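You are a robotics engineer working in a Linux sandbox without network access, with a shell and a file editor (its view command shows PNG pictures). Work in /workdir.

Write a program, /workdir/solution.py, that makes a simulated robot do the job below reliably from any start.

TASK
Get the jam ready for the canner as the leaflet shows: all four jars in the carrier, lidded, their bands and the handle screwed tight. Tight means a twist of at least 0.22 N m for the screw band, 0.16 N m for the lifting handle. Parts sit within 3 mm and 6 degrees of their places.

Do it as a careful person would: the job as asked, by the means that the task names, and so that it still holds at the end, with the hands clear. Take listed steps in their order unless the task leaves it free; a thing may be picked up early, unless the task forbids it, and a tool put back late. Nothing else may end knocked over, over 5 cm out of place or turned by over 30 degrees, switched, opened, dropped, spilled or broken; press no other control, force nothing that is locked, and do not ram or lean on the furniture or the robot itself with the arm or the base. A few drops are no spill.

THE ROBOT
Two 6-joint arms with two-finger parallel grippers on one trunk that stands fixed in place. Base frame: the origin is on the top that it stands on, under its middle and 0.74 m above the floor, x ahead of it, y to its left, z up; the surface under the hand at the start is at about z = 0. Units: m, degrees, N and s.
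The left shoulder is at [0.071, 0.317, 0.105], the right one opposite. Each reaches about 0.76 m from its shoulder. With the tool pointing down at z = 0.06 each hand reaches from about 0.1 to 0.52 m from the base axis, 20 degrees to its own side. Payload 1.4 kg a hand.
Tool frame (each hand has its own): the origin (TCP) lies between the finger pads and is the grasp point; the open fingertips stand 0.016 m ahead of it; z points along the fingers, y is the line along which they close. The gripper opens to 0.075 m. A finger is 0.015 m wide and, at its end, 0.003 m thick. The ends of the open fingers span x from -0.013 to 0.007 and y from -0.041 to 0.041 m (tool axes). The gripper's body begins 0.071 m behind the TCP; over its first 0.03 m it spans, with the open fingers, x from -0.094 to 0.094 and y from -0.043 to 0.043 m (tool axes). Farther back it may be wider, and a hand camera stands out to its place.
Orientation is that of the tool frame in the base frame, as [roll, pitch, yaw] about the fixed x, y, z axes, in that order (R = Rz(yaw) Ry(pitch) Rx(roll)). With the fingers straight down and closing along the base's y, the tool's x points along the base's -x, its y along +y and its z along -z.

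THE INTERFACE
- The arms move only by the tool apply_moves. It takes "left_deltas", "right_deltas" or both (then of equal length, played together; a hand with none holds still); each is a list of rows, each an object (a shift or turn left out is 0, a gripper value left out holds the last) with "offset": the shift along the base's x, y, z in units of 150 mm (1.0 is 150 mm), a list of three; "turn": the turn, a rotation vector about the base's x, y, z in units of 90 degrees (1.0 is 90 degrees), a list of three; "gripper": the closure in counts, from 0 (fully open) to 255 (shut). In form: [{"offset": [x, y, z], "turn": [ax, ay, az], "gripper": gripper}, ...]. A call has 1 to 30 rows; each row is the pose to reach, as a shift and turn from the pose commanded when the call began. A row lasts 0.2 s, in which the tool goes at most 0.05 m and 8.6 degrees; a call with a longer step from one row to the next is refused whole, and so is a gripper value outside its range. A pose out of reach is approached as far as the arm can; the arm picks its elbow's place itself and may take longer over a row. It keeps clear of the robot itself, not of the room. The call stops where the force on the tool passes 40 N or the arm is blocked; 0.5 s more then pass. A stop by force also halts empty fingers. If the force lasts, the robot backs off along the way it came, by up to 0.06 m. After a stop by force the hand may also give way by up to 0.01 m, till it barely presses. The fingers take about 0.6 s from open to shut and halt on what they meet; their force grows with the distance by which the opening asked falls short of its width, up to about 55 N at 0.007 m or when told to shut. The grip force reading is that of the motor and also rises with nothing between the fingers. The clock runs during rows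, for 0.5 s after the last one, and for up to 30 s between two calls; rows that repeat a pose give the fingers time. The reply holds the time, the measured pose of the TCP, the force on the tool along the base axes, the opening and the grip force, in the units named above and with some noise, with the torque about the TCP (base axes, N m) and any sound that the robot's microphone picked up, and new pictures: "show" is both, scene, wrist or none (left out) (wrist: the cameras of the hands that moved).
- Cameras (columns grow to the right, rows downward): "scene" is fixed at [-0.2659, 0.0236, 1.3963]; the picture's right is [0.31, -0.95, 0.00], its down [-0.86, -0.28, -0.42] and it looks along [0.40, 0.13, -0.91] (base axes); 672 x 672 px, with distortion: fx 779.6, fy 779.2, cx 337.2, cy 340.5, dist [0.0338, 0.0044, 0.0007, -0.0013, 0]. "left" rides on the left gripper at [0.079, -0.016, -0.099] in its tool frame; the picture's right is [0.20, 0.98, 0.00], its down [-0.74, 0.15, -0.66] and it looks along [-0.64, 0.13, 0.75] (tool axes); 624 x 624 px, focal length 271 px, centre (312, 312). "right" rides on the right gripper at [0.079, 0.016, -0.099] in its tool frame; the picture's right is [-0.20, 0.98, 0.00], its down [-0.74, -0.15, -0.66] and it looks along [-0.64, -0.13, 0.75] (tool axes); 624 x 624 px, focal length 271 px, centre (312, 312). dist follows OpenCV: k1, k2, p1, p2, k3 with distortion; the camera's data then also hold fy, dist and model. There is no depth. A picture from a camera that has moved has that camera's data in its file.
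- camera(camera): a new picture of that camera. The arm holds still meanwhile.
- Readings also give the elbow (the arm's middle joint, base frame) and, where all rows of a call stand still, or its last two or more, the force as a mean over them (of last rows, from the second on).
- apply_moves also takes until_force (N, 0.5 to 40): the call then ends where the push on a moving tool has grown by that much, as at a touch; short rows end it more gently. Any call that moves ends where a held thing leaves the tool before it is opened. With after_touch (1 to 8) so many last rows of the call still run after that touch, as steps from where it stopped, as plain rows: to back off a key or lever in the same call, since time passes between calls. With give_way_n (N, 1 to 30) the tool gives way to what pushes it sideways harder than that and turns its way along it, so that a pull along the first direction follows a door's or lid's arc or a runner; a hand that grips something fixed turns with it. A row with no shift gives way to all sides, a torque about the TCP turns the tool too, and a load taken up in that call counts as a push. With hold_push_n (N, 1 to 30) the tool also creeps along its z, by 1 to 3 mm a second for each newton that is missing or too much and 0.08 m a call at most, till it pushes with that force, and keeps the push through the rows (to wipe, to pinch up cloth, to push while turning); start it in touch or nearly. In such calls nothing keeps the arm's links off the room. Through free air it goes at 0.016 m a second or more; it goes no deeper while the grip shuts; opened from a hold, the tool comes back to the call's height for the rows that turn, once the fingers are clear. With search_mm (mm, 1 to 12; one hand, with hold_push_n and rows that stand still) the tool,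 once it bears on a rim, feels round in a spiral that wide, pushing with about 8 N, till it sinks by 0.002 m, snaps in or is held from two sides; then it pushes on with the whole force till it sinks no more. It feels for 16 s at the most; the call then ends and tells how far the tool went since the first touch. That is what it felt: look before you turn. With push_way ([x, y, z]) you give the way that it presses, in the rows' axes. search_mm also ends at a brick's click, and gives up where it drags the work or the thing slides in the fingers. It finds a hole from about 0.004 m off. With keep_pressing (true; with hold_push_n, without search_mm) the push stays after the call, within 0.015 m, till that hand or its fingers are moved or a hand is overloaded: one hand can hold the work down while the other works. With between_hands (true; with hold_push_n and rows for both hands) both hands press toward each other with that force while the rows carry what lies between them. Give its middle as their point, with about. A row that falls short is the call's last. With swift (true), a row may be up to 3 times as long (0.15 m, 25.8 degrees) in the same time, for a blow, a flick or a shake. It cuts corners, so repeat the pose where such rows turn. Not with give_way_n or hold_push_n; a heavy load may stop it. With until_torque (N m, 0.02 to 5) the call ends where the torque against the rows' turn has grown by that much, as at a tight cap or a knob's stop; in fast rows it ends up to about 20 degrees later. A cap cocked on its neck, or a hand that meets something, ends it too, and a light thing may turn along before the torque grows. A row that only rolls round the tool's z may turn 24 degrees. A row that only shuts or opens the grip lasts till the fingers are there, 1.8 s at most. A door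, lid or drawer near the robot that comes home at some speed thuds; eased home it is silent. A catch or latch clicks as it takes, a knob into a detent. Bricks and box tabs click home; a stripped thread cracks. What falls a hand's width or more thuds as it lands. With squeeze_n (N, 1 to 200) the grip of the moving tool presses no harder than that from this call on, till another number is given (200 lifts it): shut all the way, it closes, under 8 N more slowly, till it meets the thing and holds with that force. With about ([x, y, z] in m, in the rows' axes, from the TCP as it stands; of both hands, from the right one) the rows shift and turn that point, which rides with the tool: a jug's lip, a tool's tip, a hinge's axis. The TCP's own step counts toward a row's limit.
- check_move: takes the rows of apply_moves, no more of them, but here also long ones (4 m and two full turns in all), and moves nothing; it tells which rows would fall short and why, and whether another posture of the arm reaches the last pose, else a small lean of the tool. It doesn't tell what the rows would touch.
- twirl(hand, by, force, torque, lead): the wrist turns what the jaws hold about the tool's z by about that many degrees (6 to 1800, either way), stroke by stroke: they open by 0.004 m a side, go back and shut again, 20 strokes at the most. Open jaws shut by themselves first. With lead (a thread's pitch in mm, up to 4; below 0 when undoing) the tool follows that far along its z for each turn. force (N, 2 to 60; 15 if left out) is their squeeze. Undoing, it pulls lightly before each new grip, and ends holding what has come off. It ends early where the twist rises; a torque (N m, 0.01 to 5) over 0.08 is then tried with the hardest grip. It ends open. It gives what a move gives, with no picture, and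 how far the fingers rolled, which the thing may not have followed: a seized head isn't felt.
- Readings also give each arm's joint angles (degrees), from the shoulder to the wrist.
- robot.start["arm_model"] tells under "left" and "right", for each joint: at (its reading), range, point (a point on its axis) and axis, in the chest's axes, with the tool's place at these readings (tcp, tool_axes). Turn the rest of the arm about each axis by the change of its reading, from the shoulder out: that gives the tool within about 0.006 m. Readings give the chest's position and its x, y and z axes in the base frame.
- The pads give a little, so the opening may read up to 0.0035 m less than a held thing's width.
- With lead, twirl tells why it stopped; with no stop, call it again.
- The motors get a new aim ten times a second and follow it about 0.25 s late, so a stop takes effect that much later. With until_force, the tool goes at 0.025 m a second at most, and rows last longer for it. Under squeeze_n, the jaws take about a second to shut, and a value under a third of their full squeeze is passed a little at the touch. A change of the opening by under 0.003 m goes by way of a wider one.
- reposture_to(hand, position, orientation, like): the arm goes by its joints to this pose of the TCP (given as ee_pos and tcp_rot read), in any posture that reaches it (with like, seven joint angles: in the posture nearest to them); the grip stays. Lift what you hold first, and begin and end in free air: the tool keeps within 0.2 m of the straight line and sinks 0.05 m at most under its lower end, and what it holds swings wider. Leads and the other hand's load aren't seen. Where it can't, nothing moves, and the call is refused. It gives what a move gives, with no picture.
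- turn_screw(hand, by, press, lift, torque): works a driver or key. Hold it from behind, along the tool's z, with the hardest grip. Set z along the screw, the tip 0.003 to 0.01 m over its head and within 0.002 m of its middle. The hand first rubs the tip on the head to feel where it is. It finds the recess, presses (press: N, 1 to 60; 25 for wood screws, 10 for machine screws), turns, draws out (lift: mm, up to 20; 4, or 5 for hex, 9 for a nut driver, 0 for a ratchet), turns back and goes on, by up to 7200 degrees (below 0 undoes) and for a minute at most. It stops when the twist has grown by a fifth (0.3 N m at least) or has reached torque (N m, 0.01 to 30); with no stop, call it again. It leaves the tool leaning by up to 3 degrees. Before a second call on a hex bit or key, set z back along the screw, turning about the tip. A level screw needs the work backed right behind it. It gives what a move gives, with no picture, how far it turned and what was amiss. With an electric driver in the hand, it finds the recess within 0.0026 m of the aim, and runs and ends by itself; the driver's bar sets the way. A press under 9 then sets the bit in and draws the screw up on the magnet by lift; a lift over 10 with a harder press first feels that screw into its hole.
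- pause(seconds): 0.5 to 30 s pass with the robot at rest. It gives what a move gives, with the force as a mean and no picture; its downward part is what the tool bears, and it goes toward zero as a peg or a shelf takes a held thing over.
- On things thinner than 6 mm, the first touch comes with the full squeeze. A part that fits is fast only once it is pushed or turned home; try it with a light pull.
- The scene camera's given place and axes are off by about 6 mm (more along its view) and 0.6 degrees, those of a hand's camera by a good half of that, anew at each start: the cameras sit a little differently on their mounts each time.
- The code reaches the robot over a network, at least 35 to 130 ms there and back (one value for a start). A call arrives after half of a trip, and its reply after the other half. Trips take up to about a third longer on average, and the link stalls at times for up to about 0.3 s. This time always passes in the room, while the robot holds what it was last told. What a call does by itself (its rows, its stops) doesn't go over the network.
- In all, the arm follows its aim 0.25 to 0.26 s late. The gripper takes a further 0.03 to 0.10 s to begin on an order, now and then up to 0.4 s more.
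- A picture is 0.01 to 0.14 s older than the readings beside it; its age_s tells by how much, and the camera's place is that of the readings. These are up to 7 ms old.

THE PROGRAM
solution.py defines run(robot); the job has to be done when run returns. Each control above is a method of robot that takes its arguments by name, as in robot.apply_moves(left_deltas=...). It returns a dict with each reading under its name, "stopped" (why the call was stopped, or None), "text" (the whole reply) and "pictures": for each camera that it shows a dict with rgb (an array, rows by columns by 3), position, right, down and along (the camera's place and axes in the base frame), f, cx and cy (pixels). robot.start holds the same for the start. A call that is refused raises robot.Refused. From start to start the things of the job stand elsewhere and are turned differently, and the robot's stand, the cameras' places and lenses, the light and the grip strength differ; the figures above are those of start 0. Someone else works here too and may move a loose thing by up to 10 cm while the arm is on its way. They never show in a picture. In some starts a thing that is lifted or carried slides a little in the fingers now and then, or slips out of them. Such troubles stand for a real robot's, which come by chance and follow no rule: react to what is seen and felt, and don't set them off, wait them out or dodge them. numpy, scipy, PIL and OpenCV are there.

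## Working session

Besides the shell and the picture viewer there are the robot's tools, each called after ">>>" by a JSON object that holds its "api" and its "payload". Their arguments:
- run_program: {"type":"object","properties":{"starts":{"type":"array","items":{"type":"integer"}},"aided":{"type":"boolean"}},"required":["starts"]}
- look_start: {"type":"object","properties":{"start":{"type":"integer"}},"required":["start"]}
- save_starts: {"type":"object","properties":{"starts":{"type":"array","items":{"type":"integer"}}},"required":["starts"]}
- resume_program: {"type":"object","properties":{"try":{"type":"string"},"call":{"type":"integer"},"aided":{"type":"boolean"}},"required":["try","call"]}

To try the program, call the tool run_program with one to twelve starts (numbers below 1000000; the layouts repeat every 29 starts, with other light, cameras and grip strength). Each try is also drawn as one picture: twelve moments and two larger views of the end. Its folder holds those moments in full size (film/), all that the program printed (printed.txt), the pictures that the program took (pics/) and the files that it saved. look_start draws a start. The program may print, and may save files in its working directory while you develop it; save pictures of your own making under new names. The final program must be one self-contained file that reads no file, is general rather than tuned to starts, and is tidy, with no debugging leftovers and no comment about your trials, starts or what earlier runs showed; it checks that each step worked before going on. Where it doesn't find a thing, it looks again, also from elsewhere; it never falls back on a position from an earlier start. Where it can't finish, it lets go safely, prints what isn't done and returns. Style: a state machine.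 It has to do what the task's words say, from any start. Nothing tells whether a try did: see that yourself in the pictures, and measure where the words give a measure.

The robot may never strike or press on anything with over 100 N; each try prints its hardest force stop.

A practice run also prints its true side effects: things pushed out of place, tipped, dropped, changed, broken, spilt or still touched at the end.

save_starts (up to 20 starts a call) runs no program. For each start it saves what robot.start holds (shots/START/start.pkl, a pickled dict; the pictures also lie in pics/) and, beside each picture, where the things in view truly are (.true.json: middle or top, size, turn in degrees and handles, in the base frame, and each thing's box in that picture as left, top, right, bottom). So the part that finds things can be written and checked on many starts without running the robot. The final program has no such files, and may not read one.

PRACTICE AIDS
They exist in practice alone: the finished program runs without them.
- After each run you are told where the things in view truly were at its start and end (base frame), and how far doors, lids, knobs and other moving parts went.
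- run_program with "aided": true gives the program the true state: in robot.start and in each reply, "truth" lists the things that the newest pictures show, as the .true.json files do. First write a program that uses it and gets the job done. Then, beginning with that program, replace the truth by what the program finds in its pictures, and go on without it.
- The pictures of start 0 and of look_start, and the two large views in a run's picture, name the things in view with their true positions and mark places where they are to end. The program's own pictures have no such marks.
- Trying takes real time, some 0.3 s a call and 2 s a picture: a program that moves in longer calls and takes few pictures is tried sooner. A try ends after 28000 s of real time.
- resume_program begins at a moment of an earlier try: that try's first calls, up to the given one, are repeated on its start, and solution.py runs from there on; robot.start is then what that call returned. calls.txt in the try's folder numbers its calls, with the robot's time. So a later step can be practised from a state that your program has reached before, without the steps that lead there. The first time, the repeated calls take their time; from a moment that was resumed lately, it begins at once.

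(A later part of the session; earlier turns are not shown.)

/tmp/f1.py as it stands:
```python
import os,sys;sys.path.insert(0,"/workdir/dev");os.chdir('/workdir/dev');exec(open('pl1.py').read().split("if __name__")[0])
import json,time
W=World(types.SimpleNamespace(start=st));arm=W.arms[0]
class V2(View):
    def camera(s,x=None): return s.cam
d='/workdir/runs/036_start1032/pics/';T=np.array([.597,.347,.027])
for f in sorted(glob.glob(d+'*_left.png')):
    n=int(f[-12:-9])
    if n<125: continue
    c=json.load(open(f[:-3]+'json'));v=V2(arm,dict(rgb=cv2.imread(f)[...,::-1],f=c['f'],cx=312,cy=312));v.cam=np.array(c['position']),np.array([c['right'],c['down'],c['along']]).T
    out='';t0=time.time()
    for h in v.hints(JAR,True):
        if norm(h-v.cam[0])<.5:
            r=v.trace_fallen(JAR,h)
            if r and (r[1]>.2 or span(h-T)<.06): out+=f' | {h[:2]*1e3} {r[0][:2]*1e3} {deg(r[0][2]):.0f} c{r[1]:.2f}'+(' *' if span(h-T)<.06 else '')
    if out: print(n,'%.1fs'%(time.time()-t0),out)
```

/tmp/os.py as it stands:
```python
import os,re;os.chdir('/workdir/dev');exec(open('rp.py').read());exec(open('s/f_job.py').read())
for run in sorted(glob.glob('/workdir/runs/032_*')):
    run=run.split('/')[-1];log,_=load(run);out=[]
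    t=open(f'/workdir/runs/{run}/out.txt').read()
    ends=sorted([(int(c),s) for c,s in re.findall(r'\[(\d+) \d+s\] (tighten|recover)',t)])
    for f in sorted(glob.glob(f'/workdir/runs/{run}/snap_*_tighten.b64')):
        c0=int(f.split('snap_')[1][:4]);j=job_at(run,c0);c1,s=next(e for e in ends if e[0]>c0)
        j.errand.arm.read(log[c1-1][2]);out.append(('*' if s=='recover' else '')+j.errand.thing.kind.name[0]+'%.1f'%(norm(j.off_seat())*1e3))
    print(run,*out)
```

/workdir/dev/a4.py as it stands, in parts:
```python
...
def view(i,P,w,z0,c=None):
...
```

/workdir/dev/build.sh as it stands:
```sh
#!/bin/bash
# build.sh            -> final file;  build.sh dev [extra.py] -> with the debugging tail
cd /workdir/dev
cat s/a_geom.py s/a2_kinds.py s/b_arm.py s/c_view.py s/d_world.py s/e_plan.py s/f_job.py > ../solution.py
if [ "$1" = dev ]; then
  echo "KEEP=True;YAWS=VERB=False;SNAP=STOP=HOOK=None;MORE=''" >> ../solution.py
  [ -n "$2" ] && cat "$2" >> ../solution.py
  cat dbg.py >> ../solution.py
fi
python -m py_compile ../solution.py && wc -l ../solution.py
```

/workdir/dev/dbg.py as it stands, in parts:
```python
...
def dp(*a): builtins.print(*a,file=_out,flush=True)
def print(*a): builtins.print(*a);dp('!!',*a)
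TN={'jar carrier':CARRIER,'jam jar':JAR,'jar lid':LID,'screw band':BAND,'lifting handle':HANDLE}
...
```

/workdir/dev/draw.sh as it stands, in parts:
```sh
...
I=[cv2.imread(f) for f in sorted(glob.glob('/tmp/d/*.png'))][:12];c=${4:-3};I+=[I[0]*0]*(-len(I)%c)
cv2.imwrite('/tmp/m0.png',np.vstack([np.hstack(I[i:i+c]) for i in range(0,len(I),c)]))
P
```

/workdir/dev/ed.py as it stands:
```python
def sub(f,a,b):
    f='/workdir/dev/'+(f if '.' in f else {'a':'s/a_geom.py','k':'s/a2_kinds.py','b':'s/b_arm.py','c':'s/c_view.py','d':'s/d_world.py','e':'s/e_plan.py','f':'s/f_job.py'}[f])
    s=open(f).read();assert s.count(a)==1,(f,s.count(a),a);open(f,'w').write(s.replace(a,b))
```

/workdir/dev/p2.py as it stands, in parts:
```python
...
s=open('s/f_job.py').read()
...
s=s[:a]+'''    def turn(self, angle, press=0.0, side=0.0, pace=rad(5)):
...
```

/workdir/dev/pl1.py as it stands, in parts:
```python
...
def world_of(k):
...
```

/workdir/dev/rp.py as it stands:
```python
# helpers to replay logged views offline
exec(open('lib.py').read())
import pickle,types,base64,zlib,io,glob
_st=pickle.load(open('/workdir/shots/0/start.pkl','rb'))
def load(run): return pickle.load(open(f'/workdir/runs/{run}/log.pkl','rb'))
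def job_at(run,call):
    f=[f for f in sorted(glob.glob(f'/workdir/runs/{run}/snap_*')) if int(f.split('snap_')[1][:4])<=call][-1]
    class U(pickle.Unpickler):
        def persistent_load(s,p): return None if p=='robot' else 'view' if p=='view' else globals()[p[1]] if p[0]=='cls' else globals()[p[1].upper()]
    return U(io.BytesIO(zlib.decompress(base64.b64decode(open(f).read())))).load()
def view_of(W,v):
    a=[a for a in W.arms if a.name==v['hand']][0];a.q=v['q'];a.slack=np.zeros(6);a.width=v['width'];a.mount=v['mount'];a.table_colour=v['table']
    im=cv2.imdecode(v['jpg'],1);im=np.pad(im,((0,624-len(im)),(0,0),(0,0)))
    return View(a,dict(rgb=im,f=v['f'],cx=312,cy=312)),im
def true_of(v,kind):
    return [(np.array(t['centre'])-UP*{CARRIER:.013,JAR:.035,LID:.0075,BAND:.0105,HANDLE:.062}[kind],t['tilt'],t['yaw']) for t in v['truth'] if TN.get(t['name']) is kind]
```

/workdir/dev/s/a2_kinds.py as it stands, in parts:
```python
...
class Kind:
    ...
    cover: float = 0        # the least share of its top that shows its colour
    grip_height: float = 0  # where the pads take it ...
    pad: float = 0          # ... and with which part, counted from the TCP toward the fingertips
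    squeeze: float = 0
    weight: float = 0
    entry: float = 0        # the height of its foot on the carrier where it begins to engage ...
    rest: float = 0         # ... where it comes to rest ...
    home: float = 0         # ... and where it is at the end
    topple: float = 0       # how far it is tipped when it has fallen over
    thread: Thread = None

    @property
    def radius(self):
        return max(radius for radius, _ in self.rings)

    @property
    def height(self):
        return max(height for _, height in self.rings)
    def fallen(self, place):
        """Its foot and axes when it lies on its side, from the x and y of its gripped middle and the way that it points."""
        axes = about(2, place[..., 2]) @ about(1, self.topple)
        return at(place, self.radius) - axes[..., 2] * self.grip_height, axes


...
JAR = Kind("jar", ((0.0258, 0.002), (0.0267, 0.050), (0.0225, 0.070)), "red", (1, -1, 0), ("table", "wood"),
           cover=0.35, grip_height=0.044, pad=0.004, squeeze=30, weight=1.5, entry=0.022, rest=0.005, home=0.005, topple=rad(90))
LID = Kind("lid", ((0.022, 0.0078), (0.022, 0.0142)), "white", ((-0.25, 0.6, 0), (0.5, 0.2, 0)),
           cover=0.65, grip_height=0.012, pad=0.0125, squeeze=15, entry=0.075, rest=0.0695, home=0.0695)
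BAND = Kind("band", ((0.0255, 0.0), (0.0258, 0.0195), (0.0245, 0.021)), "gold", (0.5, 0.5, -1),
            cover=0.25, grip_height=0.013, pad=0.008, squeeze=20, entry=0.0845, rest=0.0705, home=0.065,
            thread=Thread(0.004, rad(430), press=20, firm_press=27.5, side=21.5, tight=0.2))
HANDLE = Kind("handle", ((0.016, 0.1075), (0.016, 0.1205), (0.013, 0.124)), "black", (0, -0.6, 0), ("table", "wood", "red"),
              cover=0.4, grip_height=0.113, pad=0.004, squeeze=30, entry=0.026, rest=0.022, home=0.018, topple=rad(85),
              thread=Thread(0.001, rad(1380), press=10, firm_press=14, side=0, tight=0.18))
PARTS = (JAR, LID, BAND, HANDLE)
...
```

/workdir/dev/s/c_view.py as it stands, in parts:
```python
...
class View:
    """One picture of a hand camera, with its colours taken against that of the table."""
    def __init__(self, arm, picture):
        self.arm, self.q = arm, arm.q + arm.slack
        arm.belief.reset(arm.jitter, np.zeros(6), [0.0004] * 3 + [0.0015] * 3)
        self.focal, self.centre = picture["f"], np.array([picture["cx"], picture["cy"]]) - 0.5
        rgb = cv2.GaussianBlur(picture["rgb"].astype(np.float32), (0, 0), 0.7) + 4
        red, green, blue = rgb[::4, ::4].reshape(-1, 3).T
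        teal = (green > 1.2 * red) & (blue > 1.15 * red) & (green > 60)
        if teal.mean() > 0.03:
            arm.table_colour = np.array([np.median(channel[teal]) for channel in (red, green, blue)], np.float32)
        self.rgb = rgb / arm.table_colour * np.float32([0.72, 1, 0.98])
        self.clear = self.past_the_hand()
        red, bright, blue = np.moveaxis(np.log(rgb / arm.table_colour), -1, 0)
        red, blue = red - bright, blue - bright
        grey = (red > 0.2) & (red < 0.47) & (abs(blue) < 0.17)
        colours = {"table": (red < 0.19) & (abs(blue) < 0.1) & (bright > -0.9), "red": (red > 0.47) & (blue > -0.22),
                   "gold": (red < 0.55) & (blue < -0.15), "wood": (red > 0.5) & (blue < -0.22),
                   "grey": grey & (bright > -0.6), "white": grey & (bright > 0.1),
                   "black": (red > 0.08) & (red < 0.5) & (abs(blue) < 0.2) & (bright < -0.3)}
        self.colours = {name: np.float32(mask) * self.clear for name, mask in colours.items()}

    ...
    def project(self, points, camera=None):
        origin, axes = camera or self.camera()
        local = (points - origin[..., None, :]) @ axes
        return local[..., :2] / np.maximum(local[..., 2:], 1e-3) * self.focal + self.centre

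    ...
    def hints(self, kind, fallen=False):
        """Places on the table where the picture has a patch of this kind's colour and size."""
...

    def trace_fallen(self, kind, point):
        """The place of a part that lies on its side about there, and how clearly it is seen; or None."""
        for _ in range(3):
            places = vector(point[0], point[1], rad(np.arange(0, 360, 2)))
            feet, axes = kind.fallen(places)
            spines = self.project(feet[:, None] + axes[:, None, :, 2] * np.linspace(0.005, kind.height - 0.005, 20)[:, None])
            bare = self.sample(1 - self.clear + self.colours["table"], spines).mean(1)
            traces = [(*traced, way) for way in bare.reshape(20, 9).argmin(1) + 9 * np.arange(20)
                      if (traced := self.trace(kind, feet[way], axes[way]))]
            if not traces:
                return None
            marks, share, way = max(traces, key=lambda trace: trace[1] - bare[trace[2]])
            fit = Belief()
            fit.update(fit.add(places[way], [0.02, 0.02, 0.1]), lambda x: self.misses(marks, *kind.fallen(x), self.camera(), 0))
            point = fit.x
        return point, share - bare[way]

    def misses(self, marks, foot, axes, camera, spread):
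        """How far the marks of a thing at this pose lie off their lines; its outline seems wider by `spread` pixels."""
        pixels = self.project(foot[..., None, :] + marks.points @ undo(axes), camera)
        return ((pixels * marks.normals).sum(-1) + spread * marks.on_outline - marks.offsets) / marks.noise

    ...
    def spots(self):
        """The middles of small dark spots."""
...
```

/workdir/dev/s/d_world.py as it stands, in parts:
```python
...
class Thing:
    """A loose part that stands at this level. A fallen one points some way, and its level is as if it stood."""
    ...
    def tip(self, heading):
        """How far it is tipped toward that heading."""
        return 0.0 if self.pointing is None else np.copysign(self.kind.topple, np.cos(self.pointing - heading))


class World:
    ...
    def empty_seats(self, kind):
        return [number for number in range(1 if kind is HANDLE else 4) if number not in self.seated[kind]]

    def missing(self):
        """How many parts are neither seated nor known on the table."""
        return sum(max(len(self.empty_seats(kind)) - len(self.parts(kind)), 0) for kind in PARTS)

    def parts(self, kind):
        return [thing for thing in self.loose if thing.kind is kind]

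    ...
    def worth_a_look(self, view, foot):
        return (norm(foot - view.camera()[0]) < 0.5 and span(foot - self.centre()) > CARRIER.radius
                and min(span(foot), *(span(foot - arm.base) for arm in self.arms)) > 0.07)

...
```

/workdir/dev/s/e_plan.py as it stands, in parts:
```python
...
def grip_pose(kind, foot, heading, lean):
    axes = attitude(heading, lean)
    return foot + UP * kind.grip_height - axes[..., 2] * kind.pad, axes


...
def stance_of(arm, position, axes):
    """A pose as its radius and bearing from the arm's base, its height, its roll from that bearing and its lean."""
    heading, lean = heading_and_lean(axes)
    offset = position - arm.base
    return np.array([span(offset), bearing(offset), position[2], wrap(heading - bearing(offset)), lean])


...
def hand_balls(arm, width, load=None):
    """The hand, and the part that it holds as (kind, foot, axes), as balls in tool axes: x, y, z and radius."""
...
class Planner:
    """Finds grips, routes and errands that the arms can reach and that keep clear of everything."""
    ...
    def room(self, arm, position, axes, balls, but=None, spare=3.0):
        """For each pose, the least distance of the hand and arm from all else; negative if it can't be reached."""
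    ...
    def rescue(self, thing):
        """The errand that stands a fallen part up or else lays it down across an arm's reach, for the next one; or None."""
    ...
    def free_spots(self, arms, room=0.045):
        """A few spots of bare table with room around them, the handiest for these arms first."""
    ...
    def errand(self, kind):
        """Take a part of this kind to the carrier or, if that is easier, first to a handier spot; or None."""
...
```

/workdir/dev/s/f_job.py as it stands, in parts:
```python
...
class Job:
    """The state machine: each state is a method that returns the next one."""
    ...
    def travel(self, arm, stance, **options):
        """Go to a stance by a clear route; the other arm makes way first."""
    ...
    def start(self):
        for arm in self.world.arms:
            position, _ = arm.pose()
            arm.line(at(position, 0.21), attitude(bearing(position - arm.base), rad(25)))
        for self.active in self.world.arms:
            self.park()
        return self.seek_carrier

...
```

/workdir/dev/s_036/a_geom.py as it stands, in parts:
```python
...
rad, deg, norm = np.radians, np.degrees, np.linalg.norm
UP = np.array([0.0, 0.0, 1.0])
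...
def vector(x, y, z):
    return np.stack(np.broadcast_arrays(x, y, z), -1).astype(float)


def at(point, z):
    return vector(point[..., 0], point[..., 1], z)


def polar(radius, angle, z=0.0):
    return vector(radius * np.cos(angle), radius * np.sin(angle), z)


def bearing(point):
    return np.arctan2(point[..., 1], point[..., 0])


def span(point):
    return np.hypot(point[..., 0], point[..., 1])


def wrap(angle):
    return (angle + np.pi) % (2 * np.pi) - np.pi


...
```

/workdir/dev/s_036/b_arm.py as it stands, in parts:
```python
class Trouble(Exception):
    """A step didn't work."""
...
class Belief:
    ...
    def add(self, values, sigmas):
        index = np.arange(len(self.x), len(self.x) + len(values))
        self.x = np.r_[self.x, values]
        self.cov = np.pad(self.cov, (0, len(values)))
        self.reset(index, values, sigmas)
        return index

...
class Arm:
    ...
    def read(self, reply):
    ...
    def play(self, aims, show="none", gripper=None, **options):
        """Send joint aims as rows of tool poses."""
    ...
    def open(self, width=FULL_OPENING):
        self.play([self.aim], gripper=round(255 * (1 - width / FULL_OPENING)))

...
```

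```bash
cd /workdir/dev; python - <<'P'
from ed import sub
import re
t=open('s/c_view.py').read()
a=t.index('    def trace_fallen(');b=t.index('    def misses(')
t=t[:a]+'''    def match_fallen(self, kind, point):
        """The place of a part that lies on its side about there, and how well its shape stands out from the table."""
        corner = np.int32(self.project(at(point, kind.radius)[None])[0]) - 150
        table, clear = (cv2.warpAffine(image, np.float32(np.c_[np.eye(2), -corner]), (300, 300))
                        for image in (self.colours["table"], self.clear))
        camera, rings = self.camera(), np.array([polar(radius, np.arange(24) * np.pi / 12, z) for radius, z in kind.profile])

        def match(place):
            foot, axes = kind.fallen(place)
            pixels, shape = np.int32(8 * (self.project(foot + rings @ axes.T, camera) - corner)), np.zeros((300, 300), np.uint8)
            for pair in zip(pixels, pixels[1:]):
                cv2.fillConvexPoly(shape, cv2.convexHull(np.vstack(pair)), 1, shift=3)
            inside, around = (cv2.mean(table, mask)[0] / max(cv2.mean(clear, mask)[0], 0.6)
                              for mask in (shape, cv2.dilate(shape, np.ones((7, 7))) - shape))
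            return around - 2 * inside

        places = [vector(point[0], point[1], way) for way in rad(np.arange(0, 360, 10))]
        for step, count in ((0.008, 12), (0.004, 6), (0.002, 3), (0.001, 1)):
            moves = step * np.vstack([np.zeros(3), np.diag([1, 1, 8]), -np.diag([1, 1, 8])])
            for _ in range(3):
                places = [max(place + moves, key=match) for place in places]
            places = sorted(places, key=match)[-count:]
        return places[0], match(places[0])

'''+t[b:]
open('s/c_view.py','w').write(t)
sub('k','''    topple: float = 0       # how far it is tipped when it has fallen over
''','''    topple: float = 0       # how far it is tipped when it has fallen over ...
    profile: tuple = ()     # ... and the circles that make its shape then
''')
sub('k','home=0.005, topple=rad(90))','''home=0.005,
           topple=rad(90), profile=((0.0262, 0.001), (0.0267, 0.051), (0.0225, 0.057), (0.0225, 0.070)))''')
sub('k',''' topple=rad(85),
''','''
              topple=rad(85), profile=((0.007, 0), (0.007, 0.026), (0.004, 0.027), (0.004, 0.107), (0.016, 0.108), (0.016, 0.122)),
''')
P
sed -i 's/trace_fallen/match_fallen/; s/if norm(h-v.cam\[0\])<.5:/if norm(h-v.cam[0])<.5 and span(h-[.212,.051,0])>.1045:/' /tmp/f1.py; time python /tmp/f1.py
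```

```text
125 1.1s  | [640. 280.] [629. 273.] 5 c0.32 | [564. 276.] [568. 275.] 193 c0.55
130 1.5s  | [560. 276.] [571. 276.] 184 c0.43
137 2.2s  | [588. 332.] [596. 356.] 74 c0.74 * | [544.  60.] [531.  68.] 273 c0.35
138 2.1s  | [576. 332.] [578. 350.] 67 c0.75 * | [540.  76.] [540.  94.] 10 c0.35
141 0.5s  | [304.  -8.] [296.   0.] 310 c0.42
142 1.4s  | [540.  72.] [542.  92.] 10 c0.35
143 1.5s  | [580. 336.] [588. 356.] 78 c0.61 * | [544.  52.] [530.  67.] 283 c0.30
144 0.4s  | [552. 340.] [556. 333.] 271 c0.80 *
169 2.6s  | [260. 144.] [260. 120.] 262 c0.34 | [544. -80.] [523. -80.] 272 c0.40 | [596.  68.] [601.  84.] 274 c0.21 | [552.  84.] [534.  90.] 12 c0.36 | [560.  28.] [543.  12.] 353 c0.23 | [528.  48.] [512.  30.] 100 c0.37
170 0.5s  | [580. 336.] [584. 359.] 72 c0.65 *
172 0.5s  | [560. 356.] [556. 328.] 261 c0.69 *
179 1.0s  | [140. -60.] [156. -56.] 317 c0.32
180 1.0s  | [580. 340.] [576. 339.] 243 c0.55 * | [552.  32.] [534.  55.] 279 c0.37
181 1.1s  | [552. 340.] [556. 356.] 77 c0.81 * | [304. -48.] [288. -48.] 278 c0.46
204 0.5s  | [304.  -8.] [295.   0.] 311 c0.43
205 2.0s  | [552. -84.] [532. -93.] 95 c0.25 | [540.  72.] [542.  93.] 11 c0.36
206 1.3s  | [580. 336.] [588. 356.] 78 c0.59 * | [544.  52.] [528.  66.] 276 c0.33
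207 0.5s  | [552. 340.] [558. 334.] 270 c0.79 *
213 3.0s  | [260. 144.] [266. 122.] 278 c0.35 | [548. -80.] [527. -76.] 83 c0.27 | [596.  68.] [596.  84.] 278 c0.21 | [548.  84.] [540.  92.] 10 c0.35 | [560.  28.] [546.  10.] 7 c0.23 | [532.  48.] [516.  36.] 91 c0.30
214 0.5s  | [576. 332.] [583. 359.] 75 c0.63 *
215 0.6s  | [560. 356.] [557. 329.] 264 c0.65 *
239 1.1s  | [140. -60.] [158. -58.] 323 c0.32
240 1.1s  | [580. 340.] [575. 341.] 244 c0.57 * | [552.  32.] [534.  57.] 279 c0.34
241 1.1s  | [552. 340.] [556. 356.] 75 c0.82 * | [304. -52.] [288. -40.] 282 c0.47
246 0.5s  | [304.  -8.] [295.   1.] 311 c0.42
247 1.6s  | [548. -84.] [532. -90.] 274 c0.27 | [544.  72.] [541.  92.] 10 c0.37
248 1.6s  | [580. 336.] [589. 356.] 77 c0.60 * | [544.  52.] [528.  67.] 276 c0.33
249 0.5s  | [552. 336.] [556. 332.] 271 c0.80 *
272 3.1s  | [260. 144.] [259. 120.] 262 c0.34 | [552. -80.] [526. -78.] 283 c0.31 | [596.  68.] [595.  84.] 279 c0.21 | [548.  84.] [538.  90.] 11 c0.35 | [564.  28.] [546.   9.] 0 c0.23 | [528.  48.] [511.  38.] 102 c0.35
273 0.6s  | [580. 336.] [584. 359.] 74 c0.64 *
274 0.6s  | [560. 356.] [557. 329.] 260 c0.67 *
281 1.0s  | [140. -60.] [144. -48.] 151 c0.32
282 1.0s  | [580. 340.] [575. 339.] 246 c0.51 * | [552.  32.] [534.  56.] 280 c0.35
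283 1.0s  | [552. 340.] [558. 356.] 75 c0.86 * | [304. -52.] [288. -36.] 283 c0.49
real	0m45.364s
user	0m44.667s
sys	0m0.484s
```

```bash
cd /workdir/dev; cat > /tmp/f2.py <<'P'
exec(open('/tmp/f1.py').read().split("for f in sorted")[0])
ims=[]
for n in (137,138,143,144,170,180):
    f=d+f'{n}_left.png';c=json.load(open(f[:-3]+'json'));im=cv2.imread(f);v=V2(arm,dict(rgb=im[...,::-1],f=c['f'],cx=312,cy=312));v.cam=np.array(c['position']),np.array([c['right'],c['down'],c['along']]).T
    h=min(v.hints(JAR,True),key=lambda h:span(h-T));p,s=v.match_fallen(JAR,h);u,w=np.int32(v.project(at(p,.027)[None])[0])
    foot,axes=JAR.fallen(p);rings=np.array([polar(r,np.arange(24)*np.pi/12,z) for r,z in JAR.profile]);px=(v.project(foot+rings@axes.T)-[u-50,w-50]+.5)*4
    A=cv2.resize(im[w-50:w+50,u-50:u+50],(400,400),interpolation=cv2.INTER_CUBIC);B=cv2.resize(np.uint8(v.colours['table']*200)[w-50:w+50,u-50:u+50],(400,400),interpolation=cv2.INTER_NEAREST)[...,None].repeat(3,2).copy()
    for pair in zip(px,px[1:]): cv2.polylines(B,[cv2.convexHull(np.int32(np.vstack(pair)))],True,(0,255,255),1)
    ims.append(np.vstack([A,B]))
cv2.imwrite('/tmp/m0.png',cv2.resize(np.hstack(ims),None,fx=.7,fy=.7,interpolation=cv2.INTER_AREA))
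P
python /tmp/f2.py
```

```text
(no output)
```

View /tmp/m0.png

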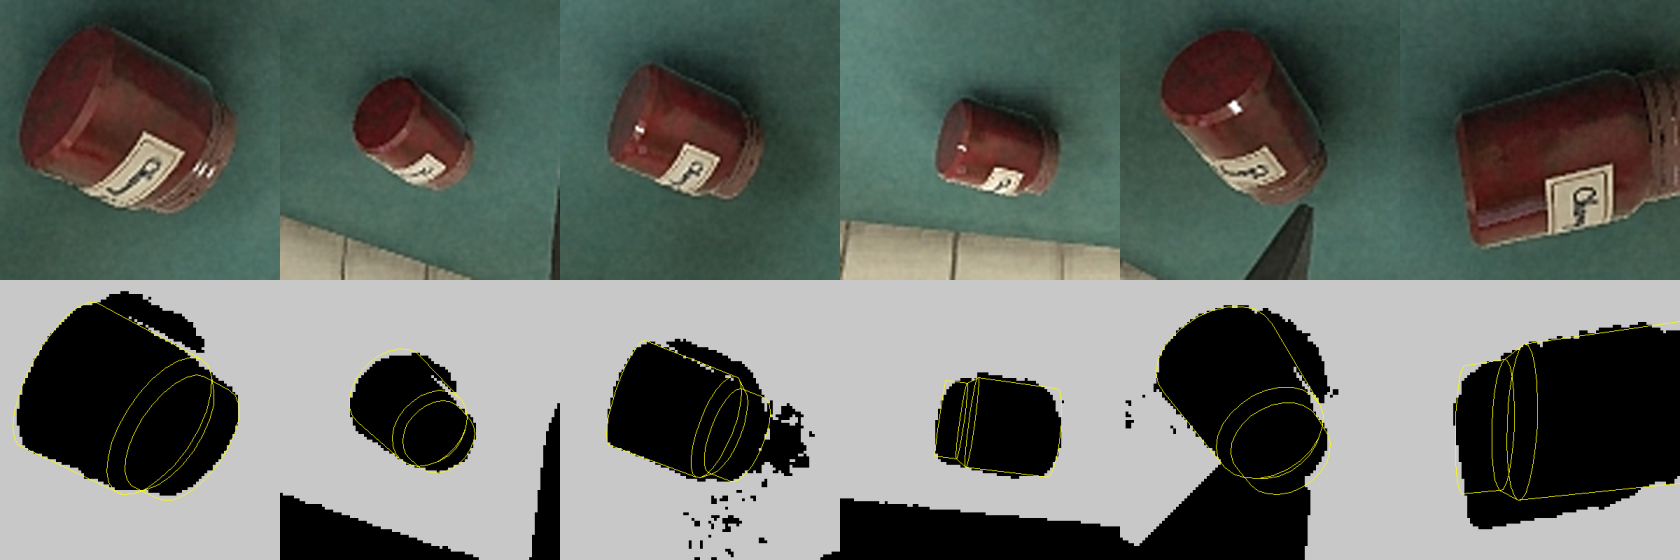

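```bash
cd /workdir/dev; python - <<'P'
from ed import sub
sub('c','''(abs(blue) < 0.2) & (bright < -0.3)}''','''(abs(blue) < 0.2) & (bright < -0.3),
                   "teal": np.clip((0.3 - red) / 0.15, 0, 1)}''')
t=open('s/c_view.py').read()
a=t.index('    def match_fallen(');b=t.index('    def misses(')
t=t[:a]+'''    def match_fallen(self, kind, point):
        """The place of a part that lies on its side about there, and how well its shape stands out from the table."""
        camera, rings = self.camera(), np.array([polar(radius, np.arange(24) * np.pi / 12, z) for radius, z in kind.profile])
        table = self.colours["teal"]
        pixels = np.dstack([table, self.clear - table])

        def match(place):
            foot, axes = kind.fallen(place)
            circles = np.clip(self.project(foot + rings @ axes.T, camera), 0, len(table) - 1)
            (left, top), (right, bottom) = np.int32([circles.min((0, 1)) - 5, circles.max((0, 1)) + 6]).clip(0)
            box = pixels[top:bottom, left:right]
            shape, circles = np.zeros(box.shape[:2], np.uint8), np.int32(8 * (circles - [left, top]))
            for pair in zip(circles, circles[1:]):
                cv2.fillConvexPoly(shape, cv2.convexHull(np.vstack(pair)), 1, shift=3)
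            inside, around = (cv2.mean(box, mask) for mask in (shape, cv2.dilate(shape, np.ones((7, 7))) - shape))
            return (inside[1] - inside[0]) / max(sum(inside), 0.7) - around[1] / max(sum(around), 0.1)

        def climb(place, step):
            for _ in range(8):
                tries = place + step * np.vstack([np.zeros(3), np.diag([1, 1, 8]), -np.diag([1, 1, 8])])
                best = np.argmax([match(place) for place in tries])
                place = tries[best]
                if best == 0:
                    break
            return place

        places = [vector(point[0], point[1], way) for way in rad(np.arange(0, 360, 12))]
        for step, count in ((0.006, 10), (0.003, 6), (0.0015, 4), (0.0007, 1)):
            places = sorted((climb(place, step) for place in places), key=match)[-count:]
        return places[0], match(places[0])

'''+t[b:]
open('s/c_view.py','w').write(t)
P
sed -i "s/colours\['table'\]/colours['teal']/" /tmp/f2.py; python /tmp/f2.py & time python /tmp/f1.py; wait
```

```text
125 1.2s  | [640. 280.] [616. 271.] 287 c0.42 | [564. 276.] [568.5 274.5] 193 c0.56
130 1.0s  | [560. 276.] [596. 282.] 14 c0.46
137 1.5s  | [588. 332.] [595.5 356. ] 74 c0.86 * | [544.  60.] [531.2  67.5] 272 c0.35
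138 0.9s  | [576. 332.] [582.  353.7] 69 c0.80 * | [540.  76.] [514.5  90.3] 92 c0.38
141 0.5s  | [304.  -8.] [292.    3.3] 315 c0.45
142 0.6s  | [540.  72.] [513.   82.5] 106 c0.38
143 0.8s  | [580. 336.] [589.  354.8] 77 c0.86 * | [544.  52.] [526.  67.] 272 c0.35
144 0.3s  | [552. 340.] [564.8 351.3] 87 c0.73 *
169 1.3s  | [260. 144.] [266.  121.5] 276 c0.34 | [544. -80.] [521.5 -75.5] 267 c0.42 | [596.  68.] [590.7  81.5] 271 c0.20 | [552.  84.] [537.7  93. ] 17 c0.35 | [560.  28.] [548.  10.] 3 c0.24 | [528.  48.] [510.  63.] 272 c0.44
170 0.3s  | [580. 336.] [586. 360.] 70 c0.84 *
172 0.3s  | [560. 356.] [569.  348.5] 78 c0.83 *
179 0.4s  | [140. -60.] [170.  -30.7] 40 c0.35
180 0.6s  | [580. 340.] [592.  350.5] 78 c0.83 * | [552.  32.] [532.5  56. ] 275 c0.38
181 0.6s  | [552. 340.] [570.  354.3] 73 c0.80 * | [304. -48.] [287.5 -21. ] 288 c0.45
204 0.3s  | [304.  -8.] [271.   22.7] 139 c0.45
205 0.6s  | [552. -84.] [533.3 -90. ] 276 c0.26 | [540.  72.] [518.3  66. ] 279 c0.38
206 0.7s  | [580. 336.] [589.  354.8] 77 c0.86 * | [544.  52.] [550.   77.5] 328 c0.25
207 0.3s  | [552. 340.] [565.5 352. ] 88 c0.74 *
213 1.4s  | [260. 144.] [266.  121.5] 278 c0.34 | [548. -80.] [522.5 -73.3] 270 c0.42 | [548.  84.] [539.   91.5] 12 c0.36 | [560.  28.] [548.  10.] 4 c0.23 | [532.  48.] [517.   25.5] 94 c0.34
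214 0.3s  | [576. 332.] [585. 359.] 71 c0.83 *
215 0.5s  | [560. 356.] [571.3 349.3] 79 c0.84 *
239 0.7s  | [140. -60.] [159.5 -23.3] 73 c0.35
240 0.7s  | [580. 340.] [591.3 350.5] 75 c0.83 * | [552.  32.] [534.  56.] 277 c0.36
241 1.2s  | [552. 340.] [567. 355.] 75 c0.80 * | [304. -52.] [287.5 -20.5] 290 c0.48
246 0.4s  | [304.  -8.] [271.1  24.2] 137 c0.48
247 0.8s  | [548. -84.] [530.  -85.5] 271 c0.27 | [544.  72.] [520.   65.3] 284 c0.37
248 0.7s  | [580. 336.] [589.  355.5] 75 c0.85 * | [544.  52.] [544.   71.5] 310 c0.25
249 0.3s  | [552. 336.] [564.  349.5] 89 c0.73 *
272 1.6s  | [260. 144.] [236. 138.] 201 c0.36 | [552. -80.] [527.3 -54.6] 74 c0.28 | [548.  84.] [537.5  90. ] 11 c0.35 | [564.  28.] [546.  10.] 6 c0.24 | [528.  48.] [510.  63.] 269 c0.43
273 0.7s  | [580. 336.] [586.  359.3] 71 c0.84 *
274 0.5s  | [560. 356.] [569.7 348.5] 77 c0.84 *
281 0.5s  | [140. -60.] [148.2 -52.5] 249 c0.31
282 1.0s  | [580. 340.] [592.  350.5] 74 c0.83 * | [552.  32.] [534.   54.5] 277 c0.38
283 0.6s  | [552. 340.] [570. 355.] 73 c0.80 * | [304. -52.] [287.5 -22. ] 288 c0.49
real	0m29.678s
user	0m29.783s
sys	0m0.752s
```

View /tmp/m0.png

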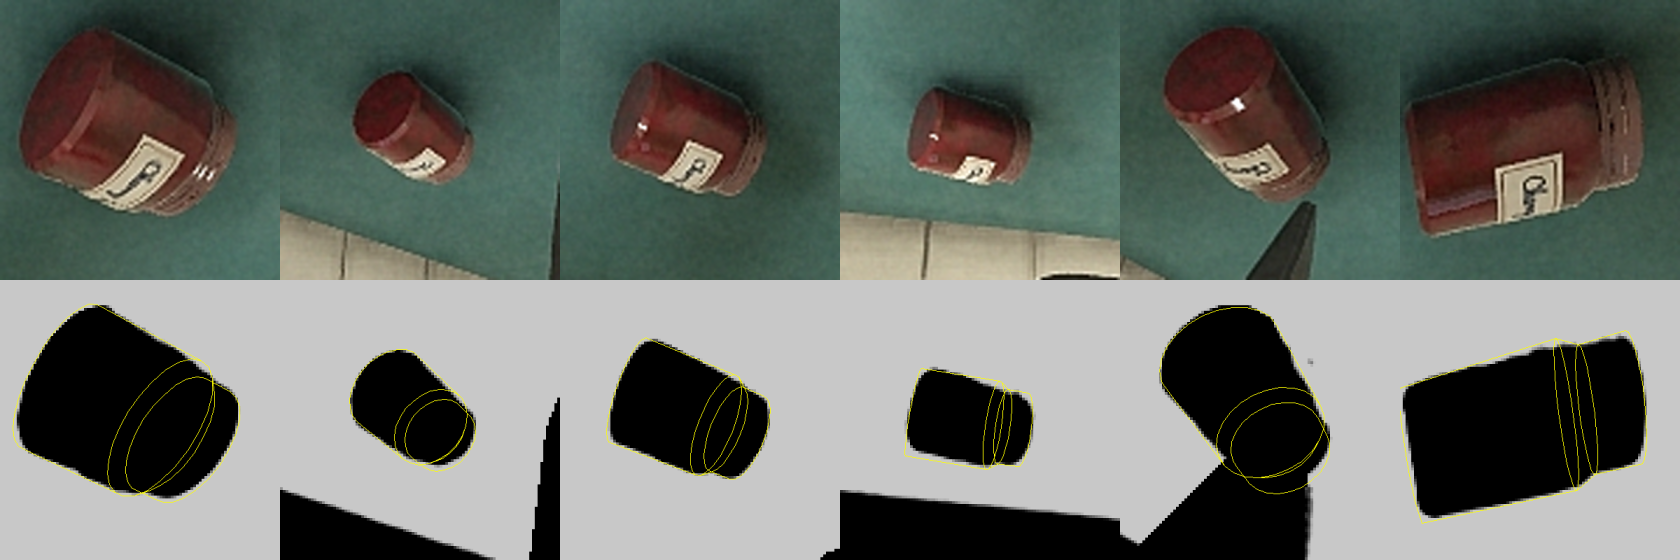

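```bash
cd /workdir/dev; python - <<'P'
from ed import sub
sub('d','''            place, clearness = view.trace_fallen(kind, hint) or (None, 0)
            if clearness > (0.35 if thing else max([0.6] + [other.clearest for other in near])):
''','''            place, clearness = view.match_fallen(kind, hint)
            if clearness > (0.55 if thing else 0.65):
''')
sub('d','''            if thing and thing.seen_in is view or not self.worth_a_look(view, hint):
''','''            if any(other.seen_in is view for other in near) or not self.worth_a_look(view, hint):
''')
sub('d','if kind in self.lost and kind.topple:','if kind in self.lost and kind.topple and self.empty_seats(kind):')
P
cat > /tmp/f3.py <<'P'
import os,sys;sys.path.insert(0,"/workdir/dev");os.chdir('/workdir/dev');exec(open('pl1.py').read().split("if __name__")[0])
kind=[JAR,HANDLE][int(sys.argv[1])]
W=world_of(17);W.loose=[];P=Planner(W);arm=W.arms[0]
for r in (.18,.26,.34,.42,.48,.54,.58):
    out=''
    for ph in range(0,181,30):
        b=rad(20);p=arm.base+polar(r,b);t=Thing(kind,W.belief.add(p[:2],[0,0]),level=kind.radius-kind.grip_height,pointing=b+rad(ph));W.loose=[t]
        e=P.rescue(t)
        out+='   .          ' if e is None else ' %s%3.0f>%3.0f/%3.0f '%('L' if e.tip else 'U',deg(e.lean-t.tip(e.pick_heading)),deg(e.lean-e.tip),deg(wrap(e.place_heading-bearing(e.spot-e.arm.base))))
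    print(r,out,flush=True)
P
python /tmp/f3.py 0 > /tmp/o0 & time python /tmp/f3.py 1 > /tmp/o1; wait; cat /tmp/o0 /tmp/o1
```

```text
0.18  L  0>  0/-80  L 15> 15/-80  U-35> 55/-10  U-35> 55/-10  L 10> 10/-80  L  0>  0/-80  L  0>  0/-80 
0.26  L 15> 15/-80  L 15> 15/-80  L 15> 15/-80  U-35> 55/-10  U-35> 55/-10  U 45>-45/-100  U 45>-45/-100 
0.34  L 15> 15/-80  L 15> 15/-80  L 15> 15/-80  U-35> 55/-10  U-35> 55/-10  U 45>-45/-100  U 45>-45/-100 
0.42  L 15> 15/-80  L 15> 15/-80  L 15> 15/-80  U-35> 55/-10  U-35> 55/-10  U 45>-45/100  U 45>-45/100 
0.48  L 20> 20/-80  L 20> 20/-80  L 25> 25/-80    .           U 45>-45/100  U 45>-45/100  U 45>-45/100 
0.54  L 30> 30/-80  L 30> 30/-80  L 45> 45/-80    .           U 45>-45/100  U 45>-45/100  U 45>-45/100 
0.58  L 40> 40/-80  L 40> 40/-80    .             .           U-40> 50/  0  U 45>-45/100  U 45>-45/100 
0.18    .           U-20> 65/  0  U-25> 60/  0  U-30> 55/  0  U-10> 75/ 20    .             .          
0.26  U-15> 70/  0  U-15> 70/  0  U-20> 65/  0  U-30> 55/  0  U-30> 55/  0  L 15> 15/-80  L 15> 15/-80 
0.34  U -5> 80/-40  U-10> 75/ 20  U-15> 70/  0  U 35>-50/-110  U-30> 55/  0  L 15> 15/-80  L 15> 15/-80 
0.42  U  0> 85/-40  U  0> 85/-40  U -5> 80/-40  U 40>-45/-110  U 45>-40/-110  L 15> 15/-80  L 15> 15/-80 
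0.48  L 15> 15/-80  L 15> 15/-80  L 20> 20/-80  U -5> 80/-40  U 45>-40/-110  L 15> 15/-80  L 15> 15/-80 
0.54  L 30> 30/-80  L 30> 30/-80  L 40> 40/-80    .           U 45>-40/-110  L 30> 30/-80  L 30> 30/-80 
0.58  L 35> 35/-80  L 40> 40/-80  L-35>-35/-80    .           L-35>-35/ 80  L 40> 40/-80  L 35> 35/-80 
real	0m52.489s
user	1m10.275s
sys	0m7.104s
```

```bash
cd /workdir/dev; cat > x_drop.py <<'P'
def HOOK(job):
    rng=np.random.default_rng(int(abs(job.robot.start['left_ee_pos'][0]+job.robot.start['right_ee_pos'][1])*1e5));todo={JAR,HANDLE};old_carry,old_choose=Job.carry,Job.choose
    def carry(s):
        k=s.world.held;arm=s.errand.arm
        if k not in todo: return old_carry(s)
        todo.discard(k);spots=s.planner.free_spots([arm],.07)
        for _ in range(60):
            spot=spots[rng.integers(len(spots))]
            pose=grip_pose(k,spot+UP*.025,bearing(spot-arm.base)+rad(rng.uniform(-100,100)),s.errand.lean+rad(50 if k is JAR else 22)*rng.choice([1,-1,-1]))
            if s.planner.room(arm,*pose,hand_balls(arm,.075))<.01: continue
            try: s.travel(arm,stance_of(arm,*pose));break
            except NoRoute: pass
        arm.open();arm.play([arm.aim]*5)
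        raise Trouble('dropped')
    carry.__name__='carry';Job.carry=carry
    def choose(s):
        W=s.world;k=HANDLE if W.seated[LID] else JAR
        for t in W.loose:
            if t.pointing is not None: dp('   FALLEN',t.kind.name,W.foot(t)[:2]*1e3,round(deg(t.pointing)%360),round(t.clearest,2))
        dp('   TRUE',[(t['name'],np.array(t['centre'])*1e3,t['tilt'],t['yaw']) for t in _G['last'].get('truth',[]) if t['tilt']>3 and t['name'] in TN])
        done=k not in todo and not W.missing() and all(t.pointing is None for t in W.parts(k))
        if done or _G['calls']>(150 if k is JAR else 260):
            dp('   RESULT',k.name,done)
            if k is HANDLE: return s.finish
            for q in (JAR,LID,BAND): W.seated[q]=set(range(4))
        n=old_choose(s)
        if s.errand: dp('   tip',deg(s.errand.tip),'pick lean',deg(s.errand.lean-s.errand.thing.tip(s.errand.pick_heading)))
        return n
    choose.__name__='choose';Job.choose=choose
    om=View.match_fallen
    def mf(s,k,p):
        r=om(s,k,p)
        if r[1]>.4: dp('      match',_G['calls'],k.name,r[0][:2]*1e3,round(deg(r[0][2])%360),round(r[1],2))
        return r
    View.match_fallen=mf
P
./build.sh dev x_drop.py
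```

```text
1849 ../solution.py
```

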